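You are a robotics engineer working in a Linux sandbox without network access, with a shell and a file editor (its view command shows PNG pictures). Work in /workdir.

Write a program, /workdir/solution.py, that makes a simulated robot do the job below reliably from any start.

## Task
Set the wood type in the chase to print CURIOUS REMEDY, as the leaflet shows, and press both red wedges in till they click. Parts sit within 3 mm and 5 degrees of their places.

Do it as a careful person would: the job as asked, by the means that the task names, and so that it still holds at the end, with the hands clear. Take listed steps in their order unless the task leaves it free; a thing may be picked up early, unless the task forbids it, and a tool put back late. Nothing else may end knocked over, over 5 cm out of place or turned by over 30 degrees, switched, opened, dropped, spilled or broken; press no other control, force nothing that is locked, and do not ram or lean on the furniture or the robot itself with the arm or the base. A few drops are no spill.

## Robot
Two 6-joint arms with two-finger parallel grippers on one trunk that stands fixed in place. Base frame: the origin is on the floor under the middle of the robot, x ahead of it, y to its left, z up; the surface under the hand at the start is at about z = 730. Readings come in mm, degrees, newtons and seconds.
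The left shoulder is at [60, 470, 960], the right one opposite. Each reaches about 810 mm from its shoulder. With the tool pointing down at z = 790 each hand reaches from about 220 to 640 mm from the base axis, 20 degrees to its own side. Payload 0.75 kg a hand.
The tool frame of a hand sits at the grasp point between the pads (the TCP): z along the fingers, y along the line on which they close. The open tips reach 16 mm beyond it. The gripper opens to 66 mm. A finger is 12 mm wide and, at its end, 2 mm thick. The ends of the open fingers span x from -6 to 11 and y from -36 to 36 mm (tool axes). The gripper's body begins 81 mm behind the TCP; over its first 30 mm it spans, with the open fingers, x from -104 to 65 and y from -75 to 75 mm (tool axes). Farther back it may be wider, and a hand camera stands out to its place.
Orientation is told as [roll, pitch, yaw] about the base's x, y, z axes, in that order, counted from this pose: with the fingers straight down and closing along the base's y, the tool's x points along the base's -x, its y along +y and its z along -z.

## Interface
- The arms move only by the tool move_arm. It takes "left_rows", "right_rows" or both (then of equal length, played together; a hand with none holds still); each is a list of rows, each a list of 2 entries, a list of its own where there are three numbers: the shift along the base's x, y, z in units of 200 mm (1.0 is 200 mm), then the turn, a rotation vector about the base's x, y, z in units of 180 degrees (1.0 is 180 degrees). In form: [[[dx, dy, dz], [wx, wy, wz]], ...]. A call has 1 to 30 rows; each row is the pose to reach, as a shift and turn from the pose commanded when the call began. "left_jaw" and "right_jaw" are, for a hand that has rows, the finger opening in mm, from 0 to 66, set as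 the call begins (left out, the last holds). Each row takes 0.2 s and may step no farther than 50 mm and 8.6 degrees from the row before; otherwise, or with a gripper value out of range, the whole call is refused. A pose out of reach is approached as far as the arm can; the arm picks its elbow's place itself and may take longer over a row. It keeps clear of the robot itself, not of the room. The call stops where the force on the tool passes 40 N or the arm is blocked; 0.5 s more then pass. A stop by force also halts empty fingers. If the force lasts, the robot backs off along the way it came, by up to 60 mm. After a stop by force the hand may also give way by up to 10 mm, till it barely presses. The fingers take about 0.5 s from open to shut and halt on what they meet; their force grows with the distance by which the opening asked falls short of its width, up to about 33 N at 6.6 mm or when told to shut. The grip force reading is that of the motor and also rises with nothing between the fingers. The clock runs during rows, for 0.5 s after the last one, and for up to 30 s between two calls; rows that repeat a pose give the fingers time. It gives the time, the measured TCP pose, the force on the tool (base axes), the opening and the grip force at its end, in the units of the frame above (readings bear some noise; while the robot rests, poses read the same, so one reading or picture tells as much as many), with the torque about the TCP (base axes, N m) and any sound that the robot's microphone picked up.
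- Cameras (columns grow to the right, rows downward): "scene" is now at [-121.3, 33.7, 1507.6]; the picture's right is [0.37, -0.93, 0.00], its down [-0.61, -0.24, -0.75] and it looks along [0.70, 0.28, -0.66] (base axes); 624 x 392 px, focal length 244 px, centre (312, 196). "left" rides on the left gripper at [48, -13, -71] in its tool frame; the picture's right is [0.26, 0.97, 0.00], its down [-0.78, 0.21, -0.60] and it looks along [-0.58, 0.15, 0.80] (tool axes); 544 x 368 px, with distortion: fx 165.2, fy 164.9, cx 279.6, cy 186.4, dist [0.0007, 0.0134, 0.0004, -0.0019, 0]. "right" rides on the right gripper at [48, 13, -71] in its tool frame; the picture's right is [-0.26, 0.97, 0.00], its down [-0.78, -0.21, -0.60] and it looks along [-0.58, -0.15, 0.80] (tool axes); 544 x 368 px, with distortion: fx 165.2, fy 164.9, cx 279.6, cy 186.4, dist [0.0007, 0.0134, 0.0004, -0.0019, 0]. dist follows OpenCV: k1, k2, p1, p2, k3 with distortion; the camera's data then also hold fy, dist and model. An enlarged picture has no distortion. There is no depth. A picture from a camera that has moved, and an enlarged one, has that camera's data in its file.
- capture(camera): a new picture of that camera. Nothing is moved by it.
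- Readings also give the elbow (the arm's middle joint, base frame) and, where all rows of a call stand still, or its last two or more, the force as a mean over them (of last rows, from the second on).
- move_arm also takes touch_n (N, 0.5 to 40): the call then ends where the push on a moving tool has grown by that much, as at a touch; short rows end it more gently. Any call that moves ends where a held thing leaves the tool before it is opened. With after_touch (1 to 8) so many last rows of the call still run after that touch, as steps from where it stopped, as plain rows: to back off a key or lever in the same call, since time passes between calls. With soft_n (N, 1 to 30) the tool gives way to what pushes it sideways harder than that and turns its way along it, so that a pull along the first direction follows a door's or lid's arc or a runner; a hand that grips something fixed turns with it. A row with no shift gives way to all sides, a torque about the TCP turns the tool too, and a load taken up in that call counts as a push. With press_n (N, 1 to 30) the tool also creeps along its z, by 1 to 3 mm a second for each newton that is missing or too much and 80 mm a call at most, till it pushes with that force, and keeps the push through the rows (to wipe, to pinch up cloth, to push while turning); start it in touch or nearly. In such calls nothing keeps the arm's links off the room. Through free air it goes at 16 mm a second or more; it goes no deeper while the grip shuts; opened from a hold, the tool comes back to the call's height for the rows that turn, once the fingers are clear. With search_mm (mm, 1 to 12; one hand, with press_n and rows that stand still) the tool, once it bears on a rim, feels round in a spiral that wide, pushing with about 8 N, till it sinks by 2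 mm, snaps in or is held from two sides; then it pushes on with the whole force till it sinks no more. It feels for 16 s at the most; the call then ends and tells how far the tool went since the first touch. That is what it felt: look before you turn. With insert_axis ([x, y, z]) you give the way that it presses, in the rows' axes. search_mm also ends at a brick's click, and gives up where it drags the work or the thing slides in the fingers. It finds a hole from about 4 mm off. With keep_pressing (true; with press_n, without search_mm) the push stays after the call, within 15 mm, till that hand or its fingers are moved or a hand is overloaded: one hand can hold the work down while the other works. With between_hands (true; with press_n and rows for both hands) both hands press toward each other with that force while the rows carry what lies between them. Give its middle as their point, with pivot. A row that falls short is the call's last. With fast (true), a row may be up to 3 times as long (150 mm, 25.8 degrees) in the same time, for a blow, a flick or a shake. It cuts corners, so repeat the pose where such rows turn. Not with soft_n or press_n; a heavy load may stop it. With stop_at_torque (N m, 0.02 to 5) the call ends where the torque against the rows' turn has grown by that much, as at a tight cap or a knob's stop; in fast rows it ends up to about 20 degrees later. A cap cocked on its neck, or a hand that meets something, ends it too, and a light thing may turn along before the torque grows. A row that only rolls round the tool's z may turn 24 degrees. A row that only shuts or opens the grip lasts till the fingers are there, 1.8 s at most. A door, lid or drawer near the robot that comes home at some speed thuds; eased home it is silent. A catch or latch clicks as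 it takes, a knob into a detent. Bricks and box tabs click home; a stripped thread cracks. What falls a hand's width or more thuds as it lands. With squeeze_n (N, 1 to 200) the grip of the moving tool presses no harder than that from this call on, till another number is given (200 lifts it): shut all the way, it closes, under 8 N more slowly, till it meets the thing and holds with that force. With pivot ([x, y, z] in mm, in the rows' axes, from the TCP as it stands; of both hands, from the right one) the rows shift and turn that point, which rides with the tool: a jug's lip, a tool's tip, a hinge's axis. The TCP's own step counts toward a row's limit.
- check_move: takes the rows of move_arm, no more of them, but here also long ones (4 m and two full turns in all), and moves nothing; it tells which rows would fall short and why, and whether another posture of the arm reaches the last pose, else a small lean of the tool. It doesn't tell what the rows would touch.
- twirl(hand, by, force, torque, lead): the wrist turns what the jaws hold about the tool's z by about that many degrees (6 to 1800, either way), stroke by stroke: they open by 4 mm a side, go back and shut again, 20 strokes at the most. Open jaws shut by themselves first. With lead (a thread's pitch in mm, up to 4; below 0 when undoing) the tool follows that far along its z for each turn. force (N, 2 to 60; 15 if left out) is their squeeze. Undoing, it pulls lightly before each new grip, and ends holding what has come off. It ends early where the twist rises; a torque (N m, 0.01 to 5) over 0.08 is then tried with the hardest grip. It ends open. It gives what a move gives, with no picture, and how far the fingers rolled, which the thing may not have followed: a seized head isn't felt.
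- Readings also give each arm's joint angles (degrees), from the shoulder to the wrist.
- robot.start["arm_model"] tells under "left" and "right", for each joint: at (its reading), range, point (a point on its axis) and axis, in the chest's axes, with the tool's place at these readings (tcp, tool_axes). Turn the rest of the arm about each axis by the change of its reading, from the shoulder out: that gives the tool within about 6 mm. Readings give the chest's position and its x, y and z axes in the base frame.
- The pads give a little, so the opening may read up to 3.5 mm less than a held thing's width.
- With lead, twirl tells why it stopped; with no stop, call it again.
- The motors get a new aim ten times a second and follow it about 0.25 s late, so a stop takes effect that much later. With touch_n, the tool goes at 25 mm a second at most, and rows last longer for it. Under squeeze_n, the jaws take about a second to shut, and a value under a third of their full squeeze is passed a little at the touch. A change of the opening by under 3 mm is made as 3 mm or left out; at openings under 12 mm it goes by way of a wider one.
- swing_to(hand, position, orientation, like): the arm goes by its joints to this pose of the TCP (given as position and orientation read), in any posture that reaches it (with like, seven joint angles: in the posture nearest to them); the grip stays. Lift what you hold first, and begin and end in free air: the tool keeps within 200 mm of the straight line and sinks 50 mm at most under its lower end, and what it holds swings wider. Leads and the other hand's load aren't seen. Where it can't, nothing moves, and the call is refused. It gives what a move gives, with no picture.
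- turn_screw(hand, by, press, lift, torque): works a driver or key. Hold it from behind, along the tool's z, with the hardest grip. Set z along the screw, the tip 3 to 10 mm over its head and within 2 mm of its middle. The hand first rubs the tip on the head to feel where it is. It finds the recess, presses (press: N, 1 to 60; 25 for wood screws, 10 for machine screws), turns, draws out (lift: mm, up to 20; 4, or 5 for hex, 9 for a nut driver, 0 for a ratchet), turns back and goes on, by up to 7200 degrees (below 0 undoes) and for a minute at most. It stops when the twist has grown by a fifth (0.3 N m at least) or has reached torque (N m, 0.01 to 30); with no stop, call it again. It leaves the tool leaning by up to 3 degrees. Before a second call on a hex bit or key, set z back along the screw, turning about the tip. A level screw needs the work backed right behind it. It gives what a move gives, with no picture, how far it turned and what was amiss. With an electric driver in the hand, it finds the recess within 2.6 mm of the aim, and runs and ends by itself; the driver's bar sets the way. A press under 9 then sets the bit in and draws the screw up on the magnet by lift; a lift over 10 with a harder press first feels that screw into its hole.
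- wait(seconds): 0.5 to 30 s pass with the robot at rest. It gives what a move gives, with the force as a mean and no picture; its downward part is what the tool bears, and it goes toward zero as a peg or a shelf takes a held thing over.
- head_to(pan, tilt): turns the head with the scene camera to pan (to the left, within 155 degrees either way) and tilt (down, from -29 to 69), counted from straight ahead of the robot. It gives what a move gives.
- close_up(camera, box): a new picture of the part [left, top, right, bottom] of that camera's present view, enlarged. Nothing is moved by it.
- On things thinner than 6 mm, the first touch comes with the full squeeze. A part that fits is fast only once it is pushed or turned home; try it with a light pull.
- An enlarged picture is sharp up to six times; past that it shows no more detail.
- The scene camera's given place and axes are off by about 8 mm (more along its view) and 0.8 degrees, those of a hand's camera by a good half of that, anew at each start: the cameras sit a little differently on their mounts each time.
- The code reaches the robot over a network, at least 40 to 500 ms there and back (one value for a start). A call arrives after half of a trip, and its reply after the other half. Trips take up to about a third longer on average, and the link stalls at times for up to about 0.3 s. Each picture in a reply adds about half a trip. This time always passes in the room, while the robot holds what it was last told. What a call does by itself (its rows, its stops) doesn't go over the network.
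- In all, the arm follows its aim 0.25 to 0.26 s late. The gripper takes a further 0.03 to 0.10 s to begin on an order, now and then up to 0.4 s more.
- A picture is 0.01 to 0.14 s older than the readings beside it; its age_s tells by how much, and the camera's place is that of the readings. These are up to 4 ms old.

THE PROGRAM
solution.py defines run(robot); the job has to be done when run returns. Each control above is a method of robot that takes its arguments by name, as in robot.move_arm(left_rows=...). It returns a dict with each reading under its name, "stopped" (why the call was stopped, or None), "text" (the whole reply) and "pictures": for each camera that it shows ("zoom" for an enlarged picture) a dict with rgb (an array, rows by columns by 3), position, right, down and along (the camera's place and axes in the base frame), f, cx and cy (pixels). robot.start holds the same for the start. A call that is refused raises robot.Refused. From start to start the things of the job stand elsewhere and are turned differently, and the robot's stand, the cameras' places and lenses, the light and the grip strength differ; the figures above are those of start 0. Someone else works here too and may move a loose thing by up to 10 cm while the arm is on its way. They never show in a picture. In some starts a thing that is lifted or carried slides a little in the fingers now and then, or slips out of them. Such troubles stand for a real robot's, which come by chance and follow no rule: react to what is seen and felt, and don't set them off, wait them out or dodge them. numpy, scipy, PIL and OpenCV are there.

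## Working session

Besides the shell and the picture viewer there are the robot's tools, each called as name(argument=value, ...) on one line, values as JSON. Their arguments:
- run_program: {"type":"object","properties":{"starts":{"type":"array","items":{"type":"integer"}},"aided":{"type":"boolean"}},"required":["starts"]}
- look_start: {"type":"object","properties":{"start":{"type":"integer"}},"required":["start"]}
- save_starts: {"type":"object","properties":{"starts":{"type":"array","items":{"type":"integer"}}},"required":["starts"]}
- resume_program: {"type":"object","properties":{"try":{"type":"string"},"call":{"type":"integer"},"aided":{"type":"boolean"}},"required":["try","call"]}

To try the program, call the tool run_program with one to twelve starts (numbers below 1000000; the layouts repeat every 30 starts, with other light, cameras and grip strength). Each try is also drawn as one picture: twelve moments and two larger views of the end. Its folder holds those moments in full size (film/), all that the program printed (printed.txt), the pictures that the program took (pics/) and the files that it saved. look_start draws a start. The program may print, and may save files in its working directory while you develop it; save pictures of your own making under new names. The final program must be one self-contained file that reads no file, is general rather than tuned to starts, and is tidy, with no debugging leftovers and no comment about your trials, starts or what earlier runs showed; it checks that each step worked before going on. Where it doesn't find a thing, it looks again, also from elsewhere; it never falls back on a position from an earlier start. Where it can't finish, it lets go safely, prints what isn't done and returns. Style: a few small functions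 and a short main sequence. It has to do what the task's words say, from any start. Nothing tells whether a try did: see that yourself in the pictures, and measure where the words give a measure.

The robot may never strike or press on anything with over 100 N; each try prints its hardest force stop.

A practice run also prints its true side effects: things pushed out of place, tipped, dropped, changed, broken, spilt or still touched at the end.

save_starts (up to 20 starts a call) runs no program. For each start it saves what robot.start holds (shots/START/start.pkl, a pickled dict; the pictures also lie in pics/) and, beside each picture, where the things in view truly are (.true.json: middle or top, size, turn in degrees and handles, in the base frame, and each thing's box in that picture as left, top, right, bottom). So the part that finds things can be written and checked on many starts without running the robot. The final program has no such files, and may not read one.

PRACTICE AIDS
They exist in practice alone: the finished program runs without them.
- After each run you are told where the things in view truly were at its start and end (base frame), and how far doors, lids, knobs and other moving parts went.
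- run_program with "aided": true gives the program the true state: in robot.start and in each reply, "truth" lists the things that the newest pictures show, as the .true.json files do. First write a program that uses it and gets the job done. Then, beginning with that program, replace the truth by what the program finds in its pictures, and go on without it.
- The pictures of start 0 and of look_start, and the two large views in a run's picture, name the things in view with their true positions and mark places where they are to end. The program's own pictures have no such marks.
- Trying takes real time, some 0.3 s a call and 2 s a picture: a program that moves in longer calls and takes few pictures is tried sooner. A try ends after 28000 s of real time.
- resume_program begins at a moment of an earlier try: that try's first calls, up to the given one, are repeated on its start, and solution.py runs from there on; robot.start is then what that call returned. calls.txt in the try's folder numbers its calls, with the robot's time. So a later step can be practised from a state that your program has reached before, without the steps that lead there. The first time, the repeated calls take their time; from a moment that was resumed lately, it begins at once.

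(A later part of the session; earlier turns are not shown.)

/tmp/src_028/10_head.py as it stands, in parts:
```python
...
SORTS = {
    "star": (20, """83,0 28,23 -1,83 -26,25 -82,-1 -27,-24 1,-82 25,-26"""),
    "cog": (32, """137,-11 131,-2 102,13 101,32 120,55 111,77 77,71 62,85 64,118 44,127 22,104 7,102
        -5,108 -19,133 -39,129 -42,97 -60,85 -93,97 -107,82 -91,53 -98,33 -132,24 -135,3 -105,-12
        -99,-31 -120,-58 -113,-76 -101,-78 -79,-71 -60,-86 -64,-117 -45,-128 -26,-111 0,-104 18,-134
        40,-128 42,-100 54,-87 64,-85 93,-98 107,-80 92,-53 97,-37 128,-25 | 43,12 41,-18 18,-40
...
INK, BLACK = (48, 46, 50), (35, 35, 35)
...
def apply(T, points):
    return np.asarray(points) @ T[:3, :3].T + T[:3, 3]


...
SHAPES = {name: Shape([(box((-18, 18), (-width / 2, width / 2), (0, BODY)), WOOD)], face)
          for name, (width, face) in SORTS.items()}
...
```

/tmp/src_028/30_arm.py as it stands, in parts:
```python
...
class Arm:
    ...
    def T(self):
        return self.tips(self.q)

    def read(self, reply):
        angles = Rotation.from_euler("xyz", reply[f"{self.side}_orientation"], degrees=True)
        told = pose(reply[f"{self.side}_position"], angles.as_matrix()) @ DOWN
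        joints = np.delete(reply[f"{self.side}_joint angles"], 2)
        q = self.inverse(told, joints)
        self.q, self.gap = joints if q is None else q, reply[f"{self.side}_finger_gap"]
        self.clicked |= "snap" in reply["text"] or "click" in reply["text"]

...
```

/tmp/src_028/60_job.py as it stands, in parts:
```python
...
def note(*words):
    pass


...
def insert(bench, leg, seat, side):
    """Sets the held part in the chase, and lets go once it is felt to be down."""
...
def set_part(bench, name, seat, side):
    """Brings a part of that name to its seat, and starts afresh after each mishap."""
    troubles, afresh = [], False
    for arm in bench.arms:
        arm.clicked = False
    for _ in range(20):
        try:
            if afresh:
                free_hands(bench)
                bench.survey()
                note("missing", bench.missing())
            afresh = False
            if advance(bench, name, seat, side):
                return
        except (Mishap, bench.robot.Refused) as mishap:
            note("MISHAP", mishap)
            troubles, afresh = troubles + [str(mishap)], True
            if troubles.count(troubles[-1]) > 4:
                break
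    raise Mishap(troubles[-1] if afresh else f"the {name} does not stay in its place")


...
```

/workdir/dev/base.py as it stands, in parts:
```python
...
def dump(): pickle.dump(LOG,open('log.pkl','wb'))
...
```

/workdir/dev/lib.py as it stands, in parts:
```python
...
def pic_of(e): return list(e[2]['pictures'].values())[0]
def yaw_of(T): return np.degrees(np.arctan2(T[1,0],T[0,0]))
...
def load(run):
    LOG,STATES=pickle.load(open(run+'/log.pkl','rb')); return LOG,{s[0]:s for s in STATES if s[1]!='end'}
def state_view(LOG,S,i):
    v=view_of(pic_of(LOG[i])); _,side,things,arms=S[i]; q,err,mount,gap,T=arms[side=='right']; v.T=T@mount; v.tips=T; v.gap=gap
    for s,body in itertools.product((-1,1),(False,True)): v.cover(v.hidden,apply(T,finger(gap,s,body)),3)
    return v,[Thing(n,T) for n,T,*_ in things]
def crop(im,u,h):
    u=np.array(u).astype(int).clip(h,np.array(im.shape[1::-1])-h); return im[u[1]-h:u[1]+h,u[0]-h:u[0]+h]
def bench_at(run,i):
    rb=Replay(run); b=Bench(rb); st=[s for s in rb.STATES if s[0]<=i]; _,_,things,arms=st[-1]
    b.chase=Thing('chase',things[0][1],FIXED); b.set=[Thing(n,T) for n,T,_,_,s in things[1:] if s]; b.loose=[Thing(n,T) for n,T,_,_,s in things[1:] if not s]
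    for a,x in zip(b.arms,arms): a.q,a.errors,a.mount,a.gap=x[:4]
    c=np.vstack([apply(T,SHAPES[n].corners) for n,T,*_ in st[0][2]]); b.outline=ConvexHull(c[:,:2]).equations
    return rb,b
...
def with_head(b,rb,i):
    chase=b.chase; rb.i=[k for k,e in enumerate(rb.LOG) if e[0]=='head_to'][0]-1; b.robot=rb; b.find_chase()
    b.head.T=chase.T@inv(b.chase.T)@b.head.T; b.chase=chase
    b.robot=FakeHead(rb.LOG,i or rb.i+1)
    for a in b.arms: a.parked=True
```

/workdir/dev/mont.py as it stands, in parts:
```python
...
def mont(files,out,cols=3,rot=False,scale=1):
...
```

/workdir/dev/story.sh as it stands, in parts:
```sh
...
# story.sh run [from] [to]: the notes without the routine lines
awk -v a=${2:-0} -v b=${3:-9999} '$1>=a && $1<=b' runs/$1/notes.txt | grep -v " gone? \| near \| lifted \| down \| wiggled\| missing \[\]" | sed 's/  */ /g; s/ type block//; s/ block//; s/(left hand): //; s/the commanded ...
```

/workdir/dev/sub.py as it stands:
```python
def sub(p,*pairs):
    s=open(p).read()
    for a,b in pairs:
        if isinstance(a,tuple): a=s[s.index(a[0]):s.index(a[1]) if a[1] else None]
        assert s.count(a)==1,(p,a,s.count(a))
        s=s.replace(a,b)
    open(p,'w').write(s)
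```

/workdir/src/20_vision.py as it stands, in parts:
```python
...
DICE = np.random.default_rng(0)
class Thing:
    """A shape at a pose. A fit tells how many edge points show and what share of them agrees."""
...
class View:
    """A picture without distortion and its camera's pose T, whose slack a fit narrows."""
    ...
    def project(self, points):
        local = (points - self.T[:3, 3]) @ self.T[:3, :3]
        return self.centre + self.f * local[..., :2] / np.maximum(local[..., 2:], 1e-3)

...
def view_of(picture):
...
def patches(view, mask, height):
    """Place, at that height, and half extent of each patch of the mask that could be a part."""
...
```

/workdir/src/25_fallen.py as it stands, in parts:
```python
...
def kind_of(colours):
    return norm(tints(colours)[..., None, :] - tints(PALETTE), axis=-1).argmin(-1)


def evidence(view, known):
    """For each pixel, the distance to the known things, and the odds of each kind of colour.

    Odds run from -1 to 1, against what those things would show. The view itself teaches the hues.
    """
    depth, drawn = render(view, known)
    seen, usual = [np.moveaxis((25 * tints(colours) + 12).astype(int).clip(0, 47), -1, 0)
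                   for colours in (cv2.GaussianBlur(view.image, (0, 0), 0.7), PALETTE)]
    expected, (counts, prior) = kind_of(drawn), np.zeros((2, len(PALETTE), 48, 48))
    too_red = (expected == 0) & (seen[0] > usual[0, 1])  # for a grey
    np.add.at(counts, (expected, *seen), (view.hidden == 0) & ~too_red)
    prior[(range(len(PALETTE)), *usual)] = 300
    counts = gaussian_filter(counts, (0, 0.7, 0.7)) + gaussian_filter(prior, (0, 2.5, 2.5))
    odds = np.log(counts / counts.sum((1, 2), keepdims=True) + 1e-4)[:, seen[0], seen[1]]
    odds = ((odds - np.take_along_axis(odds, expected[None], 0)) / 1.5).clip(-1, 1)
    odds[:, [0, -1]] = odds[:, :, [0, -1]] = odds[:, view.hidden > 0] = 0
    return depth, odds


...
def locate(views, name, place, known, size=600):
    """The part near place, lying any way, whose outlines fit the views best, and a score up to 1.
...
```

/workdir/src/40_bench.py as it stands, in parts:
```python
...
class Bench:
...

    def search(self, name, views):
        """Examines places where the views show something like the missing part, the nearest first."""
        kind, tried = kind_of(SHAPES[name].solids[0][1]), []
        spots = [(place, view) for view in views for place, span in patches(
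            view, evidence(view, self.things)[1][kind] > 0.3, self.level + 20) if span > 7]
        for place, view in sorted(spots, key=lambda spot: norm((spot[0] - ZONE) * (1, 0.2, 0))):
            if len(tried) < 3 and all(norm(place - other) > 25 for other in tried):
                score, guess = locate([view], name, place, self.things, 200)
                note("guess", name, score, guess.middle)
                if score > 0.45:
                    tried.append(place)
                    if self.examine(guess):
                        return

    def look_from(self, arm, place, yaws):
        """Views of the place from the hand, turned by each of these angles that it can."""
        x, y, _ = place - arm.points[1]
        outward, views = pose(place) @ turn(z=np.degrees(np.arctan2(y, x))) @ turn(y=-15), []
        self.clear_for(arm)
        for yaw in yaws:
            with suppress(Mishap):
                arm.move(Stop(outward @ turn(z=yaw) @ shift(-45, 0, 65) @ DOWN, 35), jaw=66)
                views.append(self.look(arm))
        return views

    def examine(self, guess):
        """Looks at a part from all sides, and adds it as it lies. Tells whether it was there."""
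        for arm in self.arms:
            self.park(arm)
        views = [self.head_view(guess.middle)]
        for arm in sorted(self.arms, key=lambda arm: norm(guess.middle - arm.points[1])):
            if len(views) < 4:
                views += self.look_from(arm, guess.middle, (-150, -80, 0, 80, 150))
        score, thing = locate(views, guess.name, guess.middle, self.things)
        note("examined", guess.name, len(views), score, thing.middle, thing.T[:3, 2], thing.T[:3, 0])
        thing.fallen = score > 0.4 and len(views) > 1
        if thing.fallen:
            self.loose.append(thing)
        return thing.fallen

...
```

View /tmp/m.png

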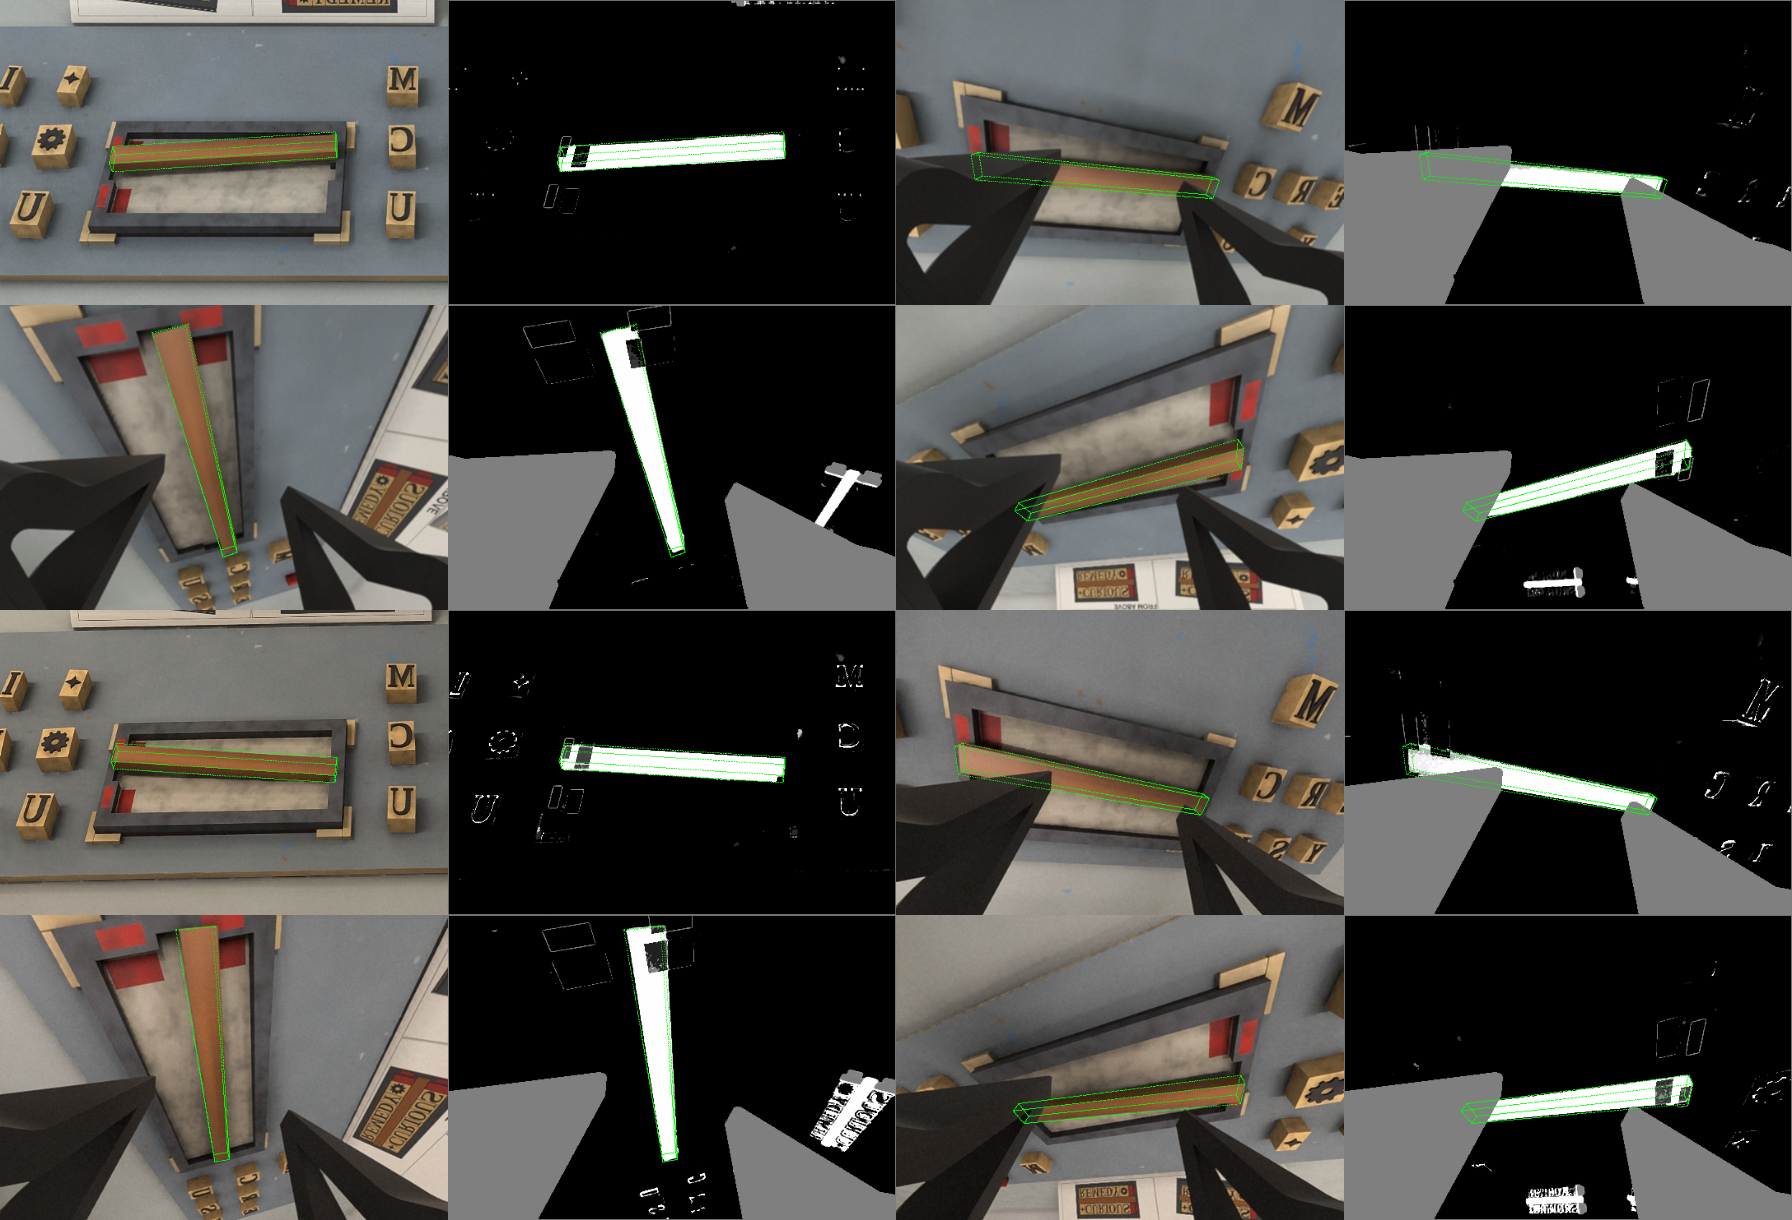

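```bash
cd /workdir && for r in 45 53; do echo == $r; grep -v "gone?\| guess \| near \| wiggled\| missing \[\]\| find \| grip \[\| home \| left \[\| survey \| lifted \| down \| stands\| press \|on purpose" runs/028_start$r/notes.txt | awk '/DROP/{f=1;n=$3} f{ if($2=="LEG" && $3!=n){f=0} else print}' | sed 's/  */ /g; s/ type block//g; s/ block//g; s/letter //g' | cut -c1-150; done
```

```text
== 45
 116 DROP U [-16.2 23.8 38.9]
 146 examined U 6 0.82 [516.2 252.8 763. ] [ 0.4 -0. 0.9] [ 0.7 0.7 -0.3]
 146 truth [('u', (520.0, 250.0, 765.0), 20), ('u', (522.0, 145.0, 759.0), 0)]
 146 LEG U left 3.29 [512.3 253. 753.7] -> [580. 250. 740.6] [-0.3 -0. -0.9]
 154 put [-1.3 1.2 -0.5 0.3 0.4 0.2]
 162 truth [('u', (523.0, 145.0, 759.0), 0), ('u', (583.0, 249.0, 753.0), 0)]
 162 LEG U left 0.25 [578.8 251.1 740.6] -> [518.3 239.3 746.5] [ 0. -0. -1.]
 210 DROP R [-10.4 4.7 30.6]
 239 examined R 6 0.98 [465.6 108.9 764.8] [ 0.5 -0.1 -0.9] [-0.9 0. -0.5]
 239 truth [('r', (470.0, 106.0, 765.0), 148), ('r', (522.0, 171.0, 759.0), 0)]
 239 LEG R left 16.86 [460.9 109.6 773.7] -> [440. 25. 763.4] [ 0.4 -0.1 -0.9]
 250 put [-0.7 -0.7 -1.5 -0.2 0.1 -0.1]
 281 examined R 6 1.04 [438.6 24.5 753.2] [ 0. -0. -1.] [-0. -1. 0.]
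 281 truth [('r', (444.0, 22.0, 753.0), 180), ('r', (522.0, 171.0, 759.0), 0)]
 281 LEG R left 13.69 [438.3 24.6 763.4] -> [480. -14.8 753.6] [ 0.7 -0. -0.7]
 293 put [-0.5 0.8 -0.9 0.4 -0.1 -0.1]
 324 examined R 6 0.80 [478.6 -25.7 754.1] [ 0. -1. -0.1] [ 1. 0. -0.]
 324 truth [('r', (484.0, -29.0, 754.0), 90), ('r', (522.0, 171.0, 759.0), 0)]
 324 LEG R right 9.43 [478.5 -15.6 755.2] -> [450.1 -25. 753.6] [-0. 0.2 -1. ]
 331 put [-0.7 -0.8 0.6 0. -0.1 0.2]
 362 examined R 6 0.83 [436.9 -26.4 754.4] [1. 0. 0.1] [ 0. -1. 0.]
 362 truth [('r', (441.0, -29.0, 754.0), 90), ('r', (522.0, 171.0, 759.0), 0)]
 362 LEG R right 9.45 [426.8 -26.6 753.8] -> [450.1 -25. 753.6] [ 0.1 -0. -1. ]
 371 put [ 1.4 -0.9 0.5 0.2 -0.1 -0.4]
 402 examined R 6 0.94 [439.2 -26. 754.7] [ 1. 0. -0.1] [ 0. -1. -0.]
 402 truth [('r', (446.0, -28.0, 754.0), 90), ('r', (522.0, 171.0, 759.0), 0)]
 402 LEG R right 9.64 [429.1 -26.1 755.9] -> [440. -85.2 753.6] [-0. 0. -1.]
 410 put [-1.3 0.8 0.3 0.2 -0. 0.3]
 441 examined R 6 0.93 [438. -72.7 754.7] [-0. 1. -0.] [-1. -0. 0.]
 441 truth [('r', (443.0, -74.0, 754.0), 90), ('r', (522.0, 171.0, 759.0), 0)]
 441 LEG R left 8.13 [438.2 -82.9 755. ] -> [440. 25. 740.6] [-0.1 -0.8 -0.6]
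 453 put [ 0.2 -0. 1.3 -0.1 -0.2 -0.3]
 462 truth [('r', (447.0, 23.0, 753.0), 0), ('r', (522.0, 171.0, 759.0), 0)]
 462 LEG R left 0.35 [441.8 24.9 740.6] -> [461.1 101.4 746.5] [ 0.1 -0. -1. ]
 537 DROP D [-11.1 8.7 35.3]
 567 examined D 6 0.73 [457.8 216.5 762.9] [ 0.4 -0. 0.9] [ 0.9 0.1 -0.4]
 567 truth [('d', (462.0, 214.0, 764.0), 20)]
 567 LEG D left 9.70 [453.9 216.6 753.5] -> [460. 350. 740.5] [-0. 0. -1.]
 573 MISHAP the left arm was stopped: stopped in row 6 (left hand): the held thing left the tool; the commanded pose is now the measured one
 604 examined D 6 0.78 [463.6 267.5 764. ] [-0.4 -0. 0.9] [ 0.9 -0. 0.4]
 604 truth [('d', (468.0, 265.0, 764.0), 23)]
 604 LEG D left 4.32 [467.9 267.5 754.7] -> [460. 350. 740.5] [ 0.3 0. -0.9]
 614 put [-0.6 0.7 0.8 0.2 0.2 0.2]
 623 truth [('d', (463.0, 348.0, 753.0), 0)]
 623 LEG D left 0.48 [459.3 351. 740.5] -> [461.4 207.4 746.4] [-0. 0. -1.]
 706 DROP wedge [-3.9 2.8 35.3]
 735 examined wedge 6 0.49 [461.5 290.4 761.8] [-0. -1. -0.3] [-1. 0. 0.]
 735 truth []
 735 LEG wedge left 10.18 [461.6 300.4 764.5] -> [460. 340.5 748.5] [-0. 0.3 -1. ]
 743 put [-0.6 0.3 -2. 0.1 -0.1 -0.1]
 773 examined wedge 6 1.06 [459.5 343.3 749.3] [ 0. -1. -0.] [-1. -0. -0.]
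 773 truth []
 773 LEG wedge left 10.06 [459.2 353.6 749.8] -> [450.5 350. 748.5] [ 0. 0. -1.]
 782 put [ 0.2 0.2 -0.1 -0.3 -0.2 0.4]
 812 examined wedge 6 1.21 [462.1 350.3 749.4] [ 1. -0. 0.1] [-0. 1. 0.]
 812 truth []
 812 LEG wedge left 6.72 [451.7 350.3 748.8] -> [460. 350. 740.5] [-0.7 0. -0.7]
 821 put [-1.5 0.5 0.5 0.1 0.3 0.1]
 830 truth []
 830 LEG wedge left 0.22 [459.3 350.8 740.5] -> [461.7 287.6 746.4] [-0. -0. -1.]
cpu 583
== 53
 138 DROP S [ 5.1 1. 39. ]
 168 examined S 6 0.69 [509.9 277.6 764. ] [-0.3 -0.2 0.9] [0.7 0.7 0.3]
 168 truth [('s', (526.0, 276.0, 765.0), 22)]
 168 LEG S left 4.23 [512.8 279.5 754.5] -> [580. 275. 740.4] [ 0.3 0.2 -0.9]
 175 put [ 0.5 1. -0.2 0.3 -0.3 0.2]
 183 truth [('s', (597.0, 274.0, 753.0), 0)]
 183 LEG S left 0.29 [581.3 275.5 740.4] -> [507.2 265.1 746.3] [-0. -0. -1.]
 275 DROP E [-3.2 3.8 30.1]
 304 examined E 6 0.67 [449.6 186.4 762.5] [-0.3 0. -1. ] [-0.9 0.1 0.3]
 304 truth [('e', (467.0, 124.0, 759.0), 0), ('e', (467.0, 183.0, 764.0), 19)]
 304 LEG E left 32.28 [452.7 186.1 772.2] -> [580. 275. 763.2] [-0. -0. -1.]
 309 MISHAP the left arm was stopped: stopped in row 7 (left hand): the held thing left the tool; the commanded pose is now the measured one
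 341 examined E 6 0.94 [598.6 209.5 752.1] [-0. -0. -1.] [ 1. -0. -0.]
 341 truth [('e', (467.0, 124.0, 759.0), 0), ('e', (616.0, 207.0, 753.0), 180)]
 341 LEG E left 18.15 [598.7 209.5 762.3] -> [580. 325. 763.2] [ 0.1 -0.3 -1. ]
 351 put [-0.8 -0.9 -2.4 -0.3 -0.3 0. ]
 382 examined E 6 0.98 [580.1 325.7 753. ] [ 0. 0. -1.] [1. 0. 0.]
 382 truth [('e', (467.0, 124.0, 759.0), 0), ('e', (597.0, 323.0, 753.0), 180)]
 382 LEG E left 16.32 [580.1 325.7 763.2] -> [580. 325. 763.2] [ 0. 0. -1.]
 390 put [-1.2 0.2 -0.6 -0.1 0.3 0.3]
 420 examined E 6 0.96 [578.3 325.9 753. ] [ 0. -0. -1.] [-1. -0. -0.]
 420 truth [('e', (467.0, 124.0, 759.0), 0), ('e', (595.0, 323.0, 753.0), 180)]
 420 LEG E left 13.56 [578.2 325.9 763.2] -> [540. 414.9 752.4] [ 0. -0.7 -0.7]
 430 put [-1.6 -0.3 -0.9 -0.2 0.2 0.7]
 461 examined E 6 0.89 [539.3 425.7 753.1] [-0. 0. -1.] [ 1. 0. -0.]
 461 truth [('e', (467.0, 124.0, 759.0), 0), ('e', (555.0, 424.0, 753.0), 90)]
 461 LEG E left 14.24 [539.3 425.5 763.2] -> [540. 435.1 752.4] [-0. 0.8 -0.6]
 471 put [-1. 0.8 -1.3 0.7 0.3 -0.6]
 502 examined E 6 1.08 [539.3 423.4 753.1] [ 0. -0. -1.] [ 1. -0. 0.]
 502 truth [('e', (467.0, 124.0, 759.0), 0), ('e', (556.0, 422.0, 753.0), 180)]
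 502 LEG E left 14.07 [539.1 423.4 763.2] -> [540. 435.1 752.4] [ 0. 0.8 -0.6]
 510 put [-1.2 1.4 -1.7 0.6 -0.2 -0.7]
 541 examined E 6 0.93 [538.4 424.6 753.5] [ 0. 0.1 -1. ] [ 1. -0. 0.]
 541 truth [('e', (467.0, 124.0, 759.0), 0), ('e', (555.0, 422.0, 753.0), 90)]
 541 LEG E left 14.29 [538.4 423.9 763.6] -> [540. 435.1 752.4] [ 0. 0.8 -0.6]
 549 put [-1.2 0.7 -0.7 0.2 -0.1 -0.6]
 558 truth [('e', (467.0, 124.0, 759.0), 0), ('e', (556.0, 422.0, 753.0), 0)]
 558 LEG E left 0.94 [540.6 424.1 740.4] -> [450.2 182.2 746.3] [-0. 0. -1.]
 623 DROP wedge [19.2 22.3 38.8]
 631 truth []
 631 LEG wedge left 0.21 [522.8 347. 740.4] -> [507.3 287.3 746.3] [ 0. -0. -1.]
 650 LEG wedge left 0.00 [506. 287. 746.8] -> [507.3 287.3 746.3] [ 0. 0. -1.]
 659 truth []
 671 examined wedge 6 0.69 [506.8 291.2 765.5] [ 0. 1. -0.] [ 1. -0. 0.1]
 671 LEG wedge left 6.90 [506.6 280.9 766. ] -> [480. 350. 740.4] [-0. -0.7 -0.7]
 679 put [-2.3 0.4 -1.9 -0.1 0.7 0.2]
 688 truth []
 688 LEG wedge left 0.25 [477.5 352.6 740.4] -> [507.3 287.3 746.3] [-0. -0. -1.]
 696 truth []
 708 examined wedge 6 1.19 [480.4 353.4 749.2] [0.7 0.7 0. ] [ 0.7 -0.7 0. ]
 708 LEG wedge left 6.28 [473.5 345.7 748.7] -> [480. 350. 740.4] [-0.4 -0.5 -0.7]
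 717 put [-0.7 0.3 0.6 -0.3 -0. 1. ]
 726 truth []
 726 LEG wedge left 0.24 [478.6 350.5 740.4] -> [507.3 287.3 746.3] [-0. -0. -1.]
 742 LEG wedge right 8.84 [ 634.9 -113. 740.4] -> [420. 25. 740.4] [ 0.6 0.1 -0.8]
 752 put [ 1. -0.7 -0.3 -0.1 0.4 0. ]
 754 LEG wedge left 0.92 [420.5 24.3 740.4] -> [450.5 287.4 746.3] [-0. -0.1 -1. ]
cpu 477
```

```bash
cd /workdir && cat >> dev/exam.py <<'E'
def exam_case(run, end, name):
    LOG,S=load('runs/'+run); ii=[]; i=end
    while True:
        if LOG[i][0]=='close_up':
            ii.insert(0,i)
            if LOG[i][1]['camera']=='scene': break
        i-=1
    rb,b=bench_at('runs/'+run,end-1); with_head(b,rb,0); views=[]
    for i in ii:
        if LOG[i][1]['camera']=='scene':
            v=view_of(pic_of(LOG[i])); v.T=b.head.T
        else:
            S2={s[0]:s for s in rb.STATES if s[1] in ('left','right')}
            if i not in S2: continue
            v=state_view(LOG,S2,i)[0]
        views.append(v)
    return b,views
def showc(b,views,t,h=56):
    ims,evs=[],[]
    for v in views:
        kind=kind_of(t.shape.solids[0][1]); d,odds=evidence(v,b.things); k=2
        im=cv2.resize(v.image.clip(0,255).astype('u1')[:,:,::-1],None,fx=k,fy=k,interpolation=cv2.INTER_CUBIC)
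        ev=cv2.resize(np.dstack([(127+127*odds[kind]).astype('u1')]*3),None,fx=k,fy=k)
        for u,ink in zip(v.project(apply(t.T,t.shape.surface)),t.shape.inked):
            cv2.circle(im,tuple(np.clip(k*u+.5,-9999,9999).astype(int)),0,(255,0,255) if ink else (0,255,0),-1)
        ims.append(crop(im,k*v.project(t.middle),k*h)); evs.append(crop(ev,k*v.project(t.middle),k*h))
    pad=[0*ims[0]]*(6-len(ims))
    return ims+pad+evs+pad
E
cat > /tmp/t4.py <<'E'
__name__='x'
exec(open('/workdir/dev/exam.py').read())
ims=[]
for run,end,name,p in (('028_start53',304,'E',[449.6,186.4,762.5]),('028_start53',461,'E',[539.3,425.7,753.1])):
    b,views=exam_case(run,end,name)
    for k in range(3):
        sc,t=locate(views,name,np.array(p),b.things); print(sc,t.middle,t.T[:3,2],yaw_of(t.T))
    ims+=showc(b,views,t)
mont(ims,'/tmp/m.png',6)
E
python3 /tmp/t4.py
```

```text
0.7590516358781935 [449.7  186.16 762.68] [-0.29  0.01 -0.96] 170.93665772083293
0.7566334976159885 [449.65 186.1  762.75] [-0.29  0.01 -0.96] -8.484809628241646
0.7569581799016415 [449.61 186.17 762.51] [-0.31  0.   -0.95] -9.349110972696836
0.9599970898613229 [538.77 425.75 753.15] [ 0.    0.03 -1.  ] 1.5856151990578624
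0.9583119443385941 [538.67 425.65 753.16] [-0.    0.02 -1.  ] 1.5546058200192865
0.9562930438719903 [538.78 425.65 752.85] [ 0.01  0.01 -1.  ] 0.9524378834074249
```

View /tmp/m.png

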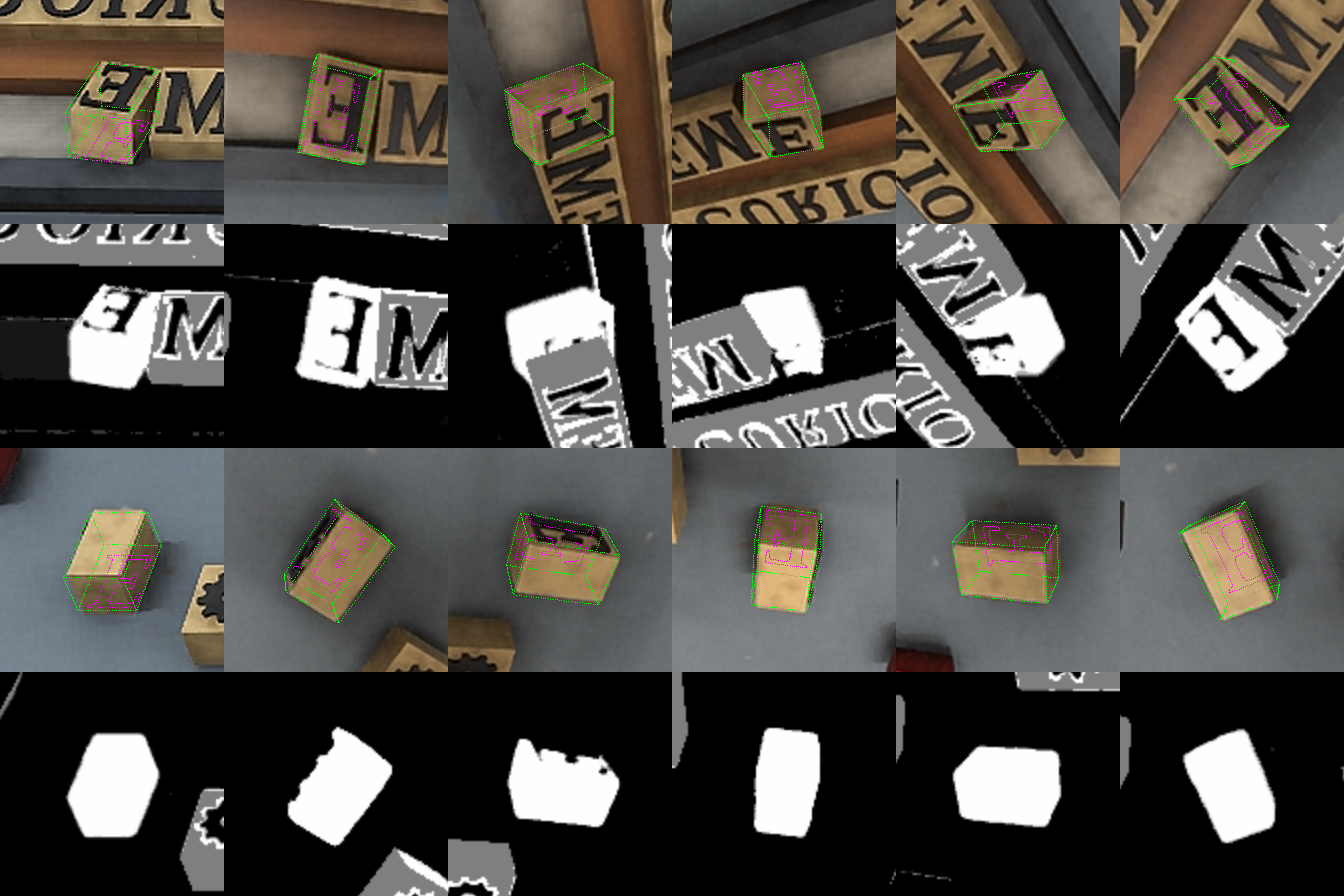

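```bash
cd /workdir && python3 - <<'E'
import sys; sys.path.insert(0,'dev')
from sub import sub
sub('src/25_fallen.py',
("""    odds[:, [0, -1]] = odds[:, :, [0, -1]] = odds[:, view.hidden > 0] = 0
""","""    strokes = cv2.morphologyEx(np.log(view.image[..., 0] + 20), cv2.MORPH_BLACKHAT, np.ones((13, 13)))
    ink = (INKK * (strokes - INK0)).clip(0, 1) * (expected == 0) * (drawn != INK).any(2)
    odds[0], odds[1] = odds[0] + ink, np.minimum(odds[1], 1 - 2 * ink)
    odds[:, [0, -1]] = odds[:, :, [0, -1]] = odds[:, view.hidden > 0] = 0
"""))
E
cat > dev/exam_all.py <<'E'
__name__='x'
exec(open('/workdir/dev/exam.py').read())
import re,os
def cases(run):
    f='/tmp/cases_%s.pkl'%run
    if not os.path.exists(f):
        out=[]; lines=open('runs/%s/notes.txt'%run).read().split('\n')
        for k,l in enumerate(lines):
            w=l.split()
            if len(w)>4 and w[1]=='examined' and w[2] in SORTS and int(w[3])>2 and float(w[4])>.4:
                p=np.array(re.search(r'\[(.*?)\]',l).group(1).split(),float)
                tr=[x for x in lines[k:k+4] if ' truth ' in x]
                if not tr: continue
                tr=eval(tr[0].split(' truth ')[1])
                if not tr: continue
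                b,views=exam_case(run,int(w[0]),w[2]); off=np.array([495,190,741])-b.chase.T[:3,3]
                t=min(tr,key=lambda t:norm(t[1]-p-off))
                out.append((int(w[0]),w[2],p,np.array(t[1])-off,t[2],[(v.image.astype('u1'),v.f,v.centre,v.T,v.hidden) for v in views],[(t.name,t.T) for t in b.things]))
        pickle.dump(out,open(f,'wb'))
    for i,n,p,tp,tilt,vs,ts in pickle.load(open(f,'rb')):
        views=[]
        for im,f_,c,T,h in vs:
            v=View(im.astype('f4'),f_,c,T); v.hidden=h; views.append(v)
        yield i,n,p,tp,tilt,views,[Thing(*t) for t in ts]
for run in sys.argv[2:]:
    for i,n,p,tp,tilt,views,things in cases(run):
        res=[]
        for INKK,INK0 in eval(sys.argv[1]):
            sc,t=locate(views,n,p+DICE.normal(0,4,3),things); e=np.degrees(np.arccos(t.T[2,2].clip(-1,1)))-tilt
            res.append('%.2f %3.1fmm %4d%s'%(sc,norm(t.middle-tp),e,'!!' if abs(e)>15 else '  '))
        print(run[-2:],i,n,tilt,*res,sep=' | ',flush=True)
E
export OMP_NUM_THREADS=1 OPENBLAS_NUM_THREADS=1; P="[(0,0),(3,0.15)]"; (timeout 570 python3 dev/exam_all.py $P 028_start53 028_start45 028_start52 > /tmp/a.txt 2>&1 & timeout 570 python3 dev/exam_all.py $P 028_start46 028_start49 028_start55 > /tmp/b.txt 2>&1; wait); cat /tmp/a.txt /tmp/b.txt
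```

```text
53 | 168 | S | 22 | 0.78 0.4mm    1   | 0.72 1.0mm    1  
53 | 304 | E | 19 | 0.76 1.8mm  144!! | 0.70 2.2mm    0  
53 | 341 | E | 180 | 1.02 1.3mm    0   | 1.01 1.2mm    0  
53 | 382 | E | 180 | 1.01 1.1mm    0   | 1.02 1.0mm    0  
53 | 420 | E | 180 | 1.03 0.8mm    0   | 1.04 1.0mm    0  
53 | 461 | E | 90 | 0.93 0.6mm   87!! | 0.90 1.0mm    4  
53 | 502 | E | 180 | 1.04 1.2mm    0   | 1.02 1.2mm    0  
53 | 541 | E | 90 | 0.89 1.2mm   86!! | 0.87 1.5mm    5  
45 | 146 | U | 20 | 0.89 2.3mm    2   | 0.81 2.1mm   -1  
45 | 239 | R | 148 | 0.99 1.1mm    3   | 0.98 1.2mm    4  
45 | 281 | R | 180 | 1.10 1.0mm    0   | 1.04 1.1mm    0  
45 | 324 | R | 90 | 0.83 1.4mm    5   | 0.89 1.5mm    4  
45 | 362 | R | 90 | 0.89 1.6mm   -4   | 0.83 1.1mm    2  
45 | 402 | R | 90 | 0.94 1.8mm    6   | 0.96 1.8mm    6  
45 | 441 | R | 90 | 0.89 1.4mm    1   | 0.94 1.9mm   -1  
45 | 567 | D | 20 | 0.77 1.4mm    0   | 0.71 1.4mm    1  
45 | 604 | D | 23 | 0.84 0.8mm    0   | 0.74 1.1mm   -1  
52 | 110 | R | 90 | 0.97 2.3mm   83!! | 0.89 1.8mm    4  
52 | 149 | R | 90 | 0.97 1.2mm    4   | 0.91 1.6mm    2  
52 | 222 | O | 25 | 0.89 1.3mm  131!! | 0.82 1.7mm    0  
52 | 382 | E | 23 | 0.86 1.7mm  132!! | 0.86 1.2mm    2  
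52 | 487 | cog | 20 | 0.75 1.8mm    1   | 0.74 1.9mm    0  
46 | 80 | star | 37 | 0.97 1.3mm    7   | 0.93 1.1mm    0  
46 | 147 | C | 90 | 0.86 0.8mm    5   | 0.87 0.4mm    2  
46 | 187 | C | 90 | 0.90 1.4mm    2   | 0.88 1.3mm    3  
46 | 252 | U | 0 | 0.48 0.3mm    1   | 0.48 0.7mm    2  
46 | 384 | R | 180 | 1.03 0.7mm    0   | 1.07 0.8mm    0  
46 | 425 | R | 180 | 1.04 0.9mm    0   | 1.04 1.0mm    0  
46 | 466 | R | 90 | 0.93 1.1mm    4   | 0.95 1.4mm    0  
46 | 505 | R | 90 | 0.85 2.1mm   10   | 0.80 1.4mm    2  
46 | 543 | R | 90 | 0.82 1.7mm    8   | 0.87 1.2mm    2  
46 | 610 | E | 90 | 0.97 0.7mm   88!! | 0.92 1.0mm   88!!
46 | 650 | E | 90 | 0.86 1.7mm   89!! | 0.90 1.4mm    3  
49 | 166 | S | 19 | 0.70 0.8mm    0   | 0.64 1.7mm    0  
49 | 247 | R | 17 | 0.82 0.5mm    0   | 0.86 0.8mm    1  
49 | 426 | Y | 91 | 0.90 1.0mm    2   | 0.90 0.9mm    2  
49 | 464 | Y | 90 | 0.92 0.8mm    0   | 0.90 1.1mm    0  
49 | 529 | cog | 0 | 0.69 1.7mm    1   | 0.83 1.8mm    0  
55 | 150 | I | 19 | 0.71 1.1mm    1   | 0.51 1.8mm    3  
```

```bash
cd /workdir && export OMP_NUM_THREADS=1 OPENBLAS_NUM_THREADS=1; P="[(6,0.15),(4,0.25)]"; (timeout 570 python3 dev/exam_all.py $P 028_start53 028_start45 028_start52 > /tmp/a.txt 2>&1 & timeout 570 python3 dev/exam_all.py $P 028_start46 028_start49 028_start55 > /tmp/b.txt 2>&1; wait); cat /tmp/a.txt /tmp/b.txt | grep '!!\| 0\.[0-6]'; echo; grep -h examined runs/028_start{45,46,49,52,53,55}/notes.txt | awk '$5<0.62' | cut -c1-70; echo;  grep -h guess runs/028_start{45,46,49,52,53}/notes.txt | awk '$4>0.35 && $4<0.7' | cut -c1-50 | tr '\n' ';'
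```

```text
53 | 304 | E | 19 | 0.69 1.8mm    2   | 0.68 2.0mm    0  
46 | 147 | C | 90 | 0.84 0.7mm    0   | 0.80 0.6mm    2  
46 | 252 | U | 0 | 0.43 0.8mm    3   | 0.45 0.4mm    1  
46 | 610 | E | 90 | 0.92 0.9mm   88!! | 0.90 0.8mm   88!!
49 | 166 | S | 19 | 0.60 1.7mm    0   | 0.63 1.5mm    2  
49 | 247 | R | 17 | 0.78 0.5mm    1   | 0.87 0.7mm    2  
49 | 426 | Y | 91 | 0.88 0.6mm    0   | 0.90 0.6mm    2  
55 | 150 | I | 19 | 0.50 1.8mm    1   | 0.56 1.2mm    3  

 735 examined wedge 6 0.49 [461.5 290.4 761.8] [-0.  -1.  -0.3] [-1.  
 252 examined U 6 0.48 [518.2 127.8 780. ] [ 0. -0.  1.] [ 1.   0.1 -0
 809 examined wedge 6 0.51 [524.7 297.8 758.5] [ 0.  -1.  -0.2] [1. 0.
 897 examined wedge 6 0.60 [464.6 298.5 766.4] [-0.  1. -0.] [-1.  -0.
 583 examined wedge 6 0.48 [462.3 291.7 763.4] [ 0.  -1.   0.1] [ 1.  

 269 guess R 0.67 [434.3  22.9 756. ]; 723 guess wedge 0.64 [454.7 288.7 769.2]; 240 guess U 0.50 [516.9 127.3 782.2]; 493 guess R 0.49 [435.5 -55.3 758. ]; 797 guess wedge 0.68 [518.4 295.  769.4]; 154 guess S 0.37 [515.2 266.5 765.7]; 154 guess S 0.63 [523.9 275.5 759.7];  98 guess R 0.36 [504.5 134.7 787.7];  98 guess R 0.58 [504.2 220.8 777. ]; 210 guess O 0.43 [516.  266.8 768.2]; 210 guess O 0.54 [515.5 267.4 767.7]; 571 guess wedge 0.63 [455.9 291.2 773.4];
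```

```bash
cd /workdir && for r in 46 49 52; do echo == $r; grep -v "gone?\| guess \| near \| wiggled\| missing \[\]\| find \| grip \[\| home \| left \[\| survey \| lifted \| down \| stands\| press \|on purpose\| put \| truth" runs/028_start$r/notes.txt | awk '/DROP/{f=1;n=$3} f{ if($2=="LEG" && $3!=n){f=0} else print}' | sed 's/  */ /g; s/ type block//g; s/ block//g; s/letter //g' | awk '$2=="LEG"{printf "L%s(%s) ",$1,$5; next} $2=="examined"{printf "X(%s) ",$5; next} $2=="DROP"{printf "\nDROP %s: ",$3; next} {printf "[%s] ", substr($0,1,75)}'; echo; done
```

```text
== 46

DROP star: X(0.97) L80(3.58) L99(0.55) 
DROP C: X(0.88) L147(11.09) X(0.83) L187(7.35) L203(0.64) 
DROP U: X(0.48) L252(3.42) L269(0.45) 
DROP R: X(1.05) L384(15.72) X(1.02) L425(13.69) X(0.86) L466(10.57) X(0.79) L505(9.34) X(0.81) L543(8.08) L563(0.42) 
DROP E: X(0.98) L610(16.69) X(0.85) L650(13.70) L670(0.81) 
DROP wedge: X(0.51) L809(10.15) L829(0.21) L846(7.42) L858(0.95) 
DROP wedge: X(0.60) L897(4.60) X(1.09) L938(10.06) L955(0.28) X(1.19) L975(6.30) L994(0.27) [cpu 696] 
== 49

DROP U: L74(0.41) 
DROP S: X(0.72) L166(9.48) L184(0.24) 
DROP R: X(0.74) L247(3.84) L265(0.32) 
DROP E: L338(0.58) 
DROP D: L363(0.89) 
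DROP Y: X(0.88) L426(9.58) X(0.93) L464(7.06) L481(0.39) 
DROP cog: X(0.68) L529(3.18) L545(0.29) 
DROP wedge: L571(0.16) L588(8.65) L600(0.92) [cpu 426] 
== 52

DROP R: X(0.78) L110(15.82) X(0.84) L149(7.09) L165(0.46) 
DROP O: X(0.81) L222(4.43) L238(0.33) 
DROP E: X(0.76) L382(21.30) L402(0.58) 
DROP cog: X(0.73) L487(9.53) L503(0.29) 
DROP wedge: X(0.48) L583(10.17) L599(0.21) [cpu 404] 
```

```bash
cd /workdir && python3 - <<'E'
import sys; sys.path.insert(0,'dev')
from sub import sub
sub('src/25_fallen.py',
("""    strokes = cv2.morphologyEx(np.log(view.image[..., 0] + 20), cv2.MORPH_BLACKHAT, np.ones((13, 13)))
    ink = (INKK * (strokes - INK0)).clip(0, 1) * (expected == 0) * (drawn != INK).any(2)
""","""    dark = cv2.morphologyEx(np.log(view.image[..., 0] + 20), cv2.MORPH_BLACKHAT, np.ones((13, 13)))
    ink = (4 * dark - 0.8).clip(0, 1) * (expected == 0) * (drawn != INK).any(2)
"""))
sub('src/40_bench.py',
(("    def search(self, name, views):","    def look_from("),'''    def search(self, name, views):
        """Examines the places where the views show something like the missing part."""
        kind, tried = kind_of(SHAPES[name].solids[0][1]), []
        guesses = [locate([view], name, place, self.things, 200)
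                   for view in views for place, span in patches(
                       view, evidence(view, self.things)[1][kind] > 0.3, self.level + 20)
                   if span > 7]
        for score, guess in sorted(guesses, key=lambda pair: -pair[0]):
            note("guess", name, score, guess.middle)
            if score > 0.35 and all(norm(guess.middle - place) > 25 for place in tried):
                tried.append(guess.middle)
                if self.examine(guess):
                    return

'''),
("thing.fallen = score > 0.4 and","thing.fallen = score > 0.35 and"))
sub('src/60_job.py',("for _ in range(20):","for _ in range(30):"))
E
./build.sh && rm -rf /tmp/src_029 && cp -r src /tmp/src_029
```

```text
(no output)
```

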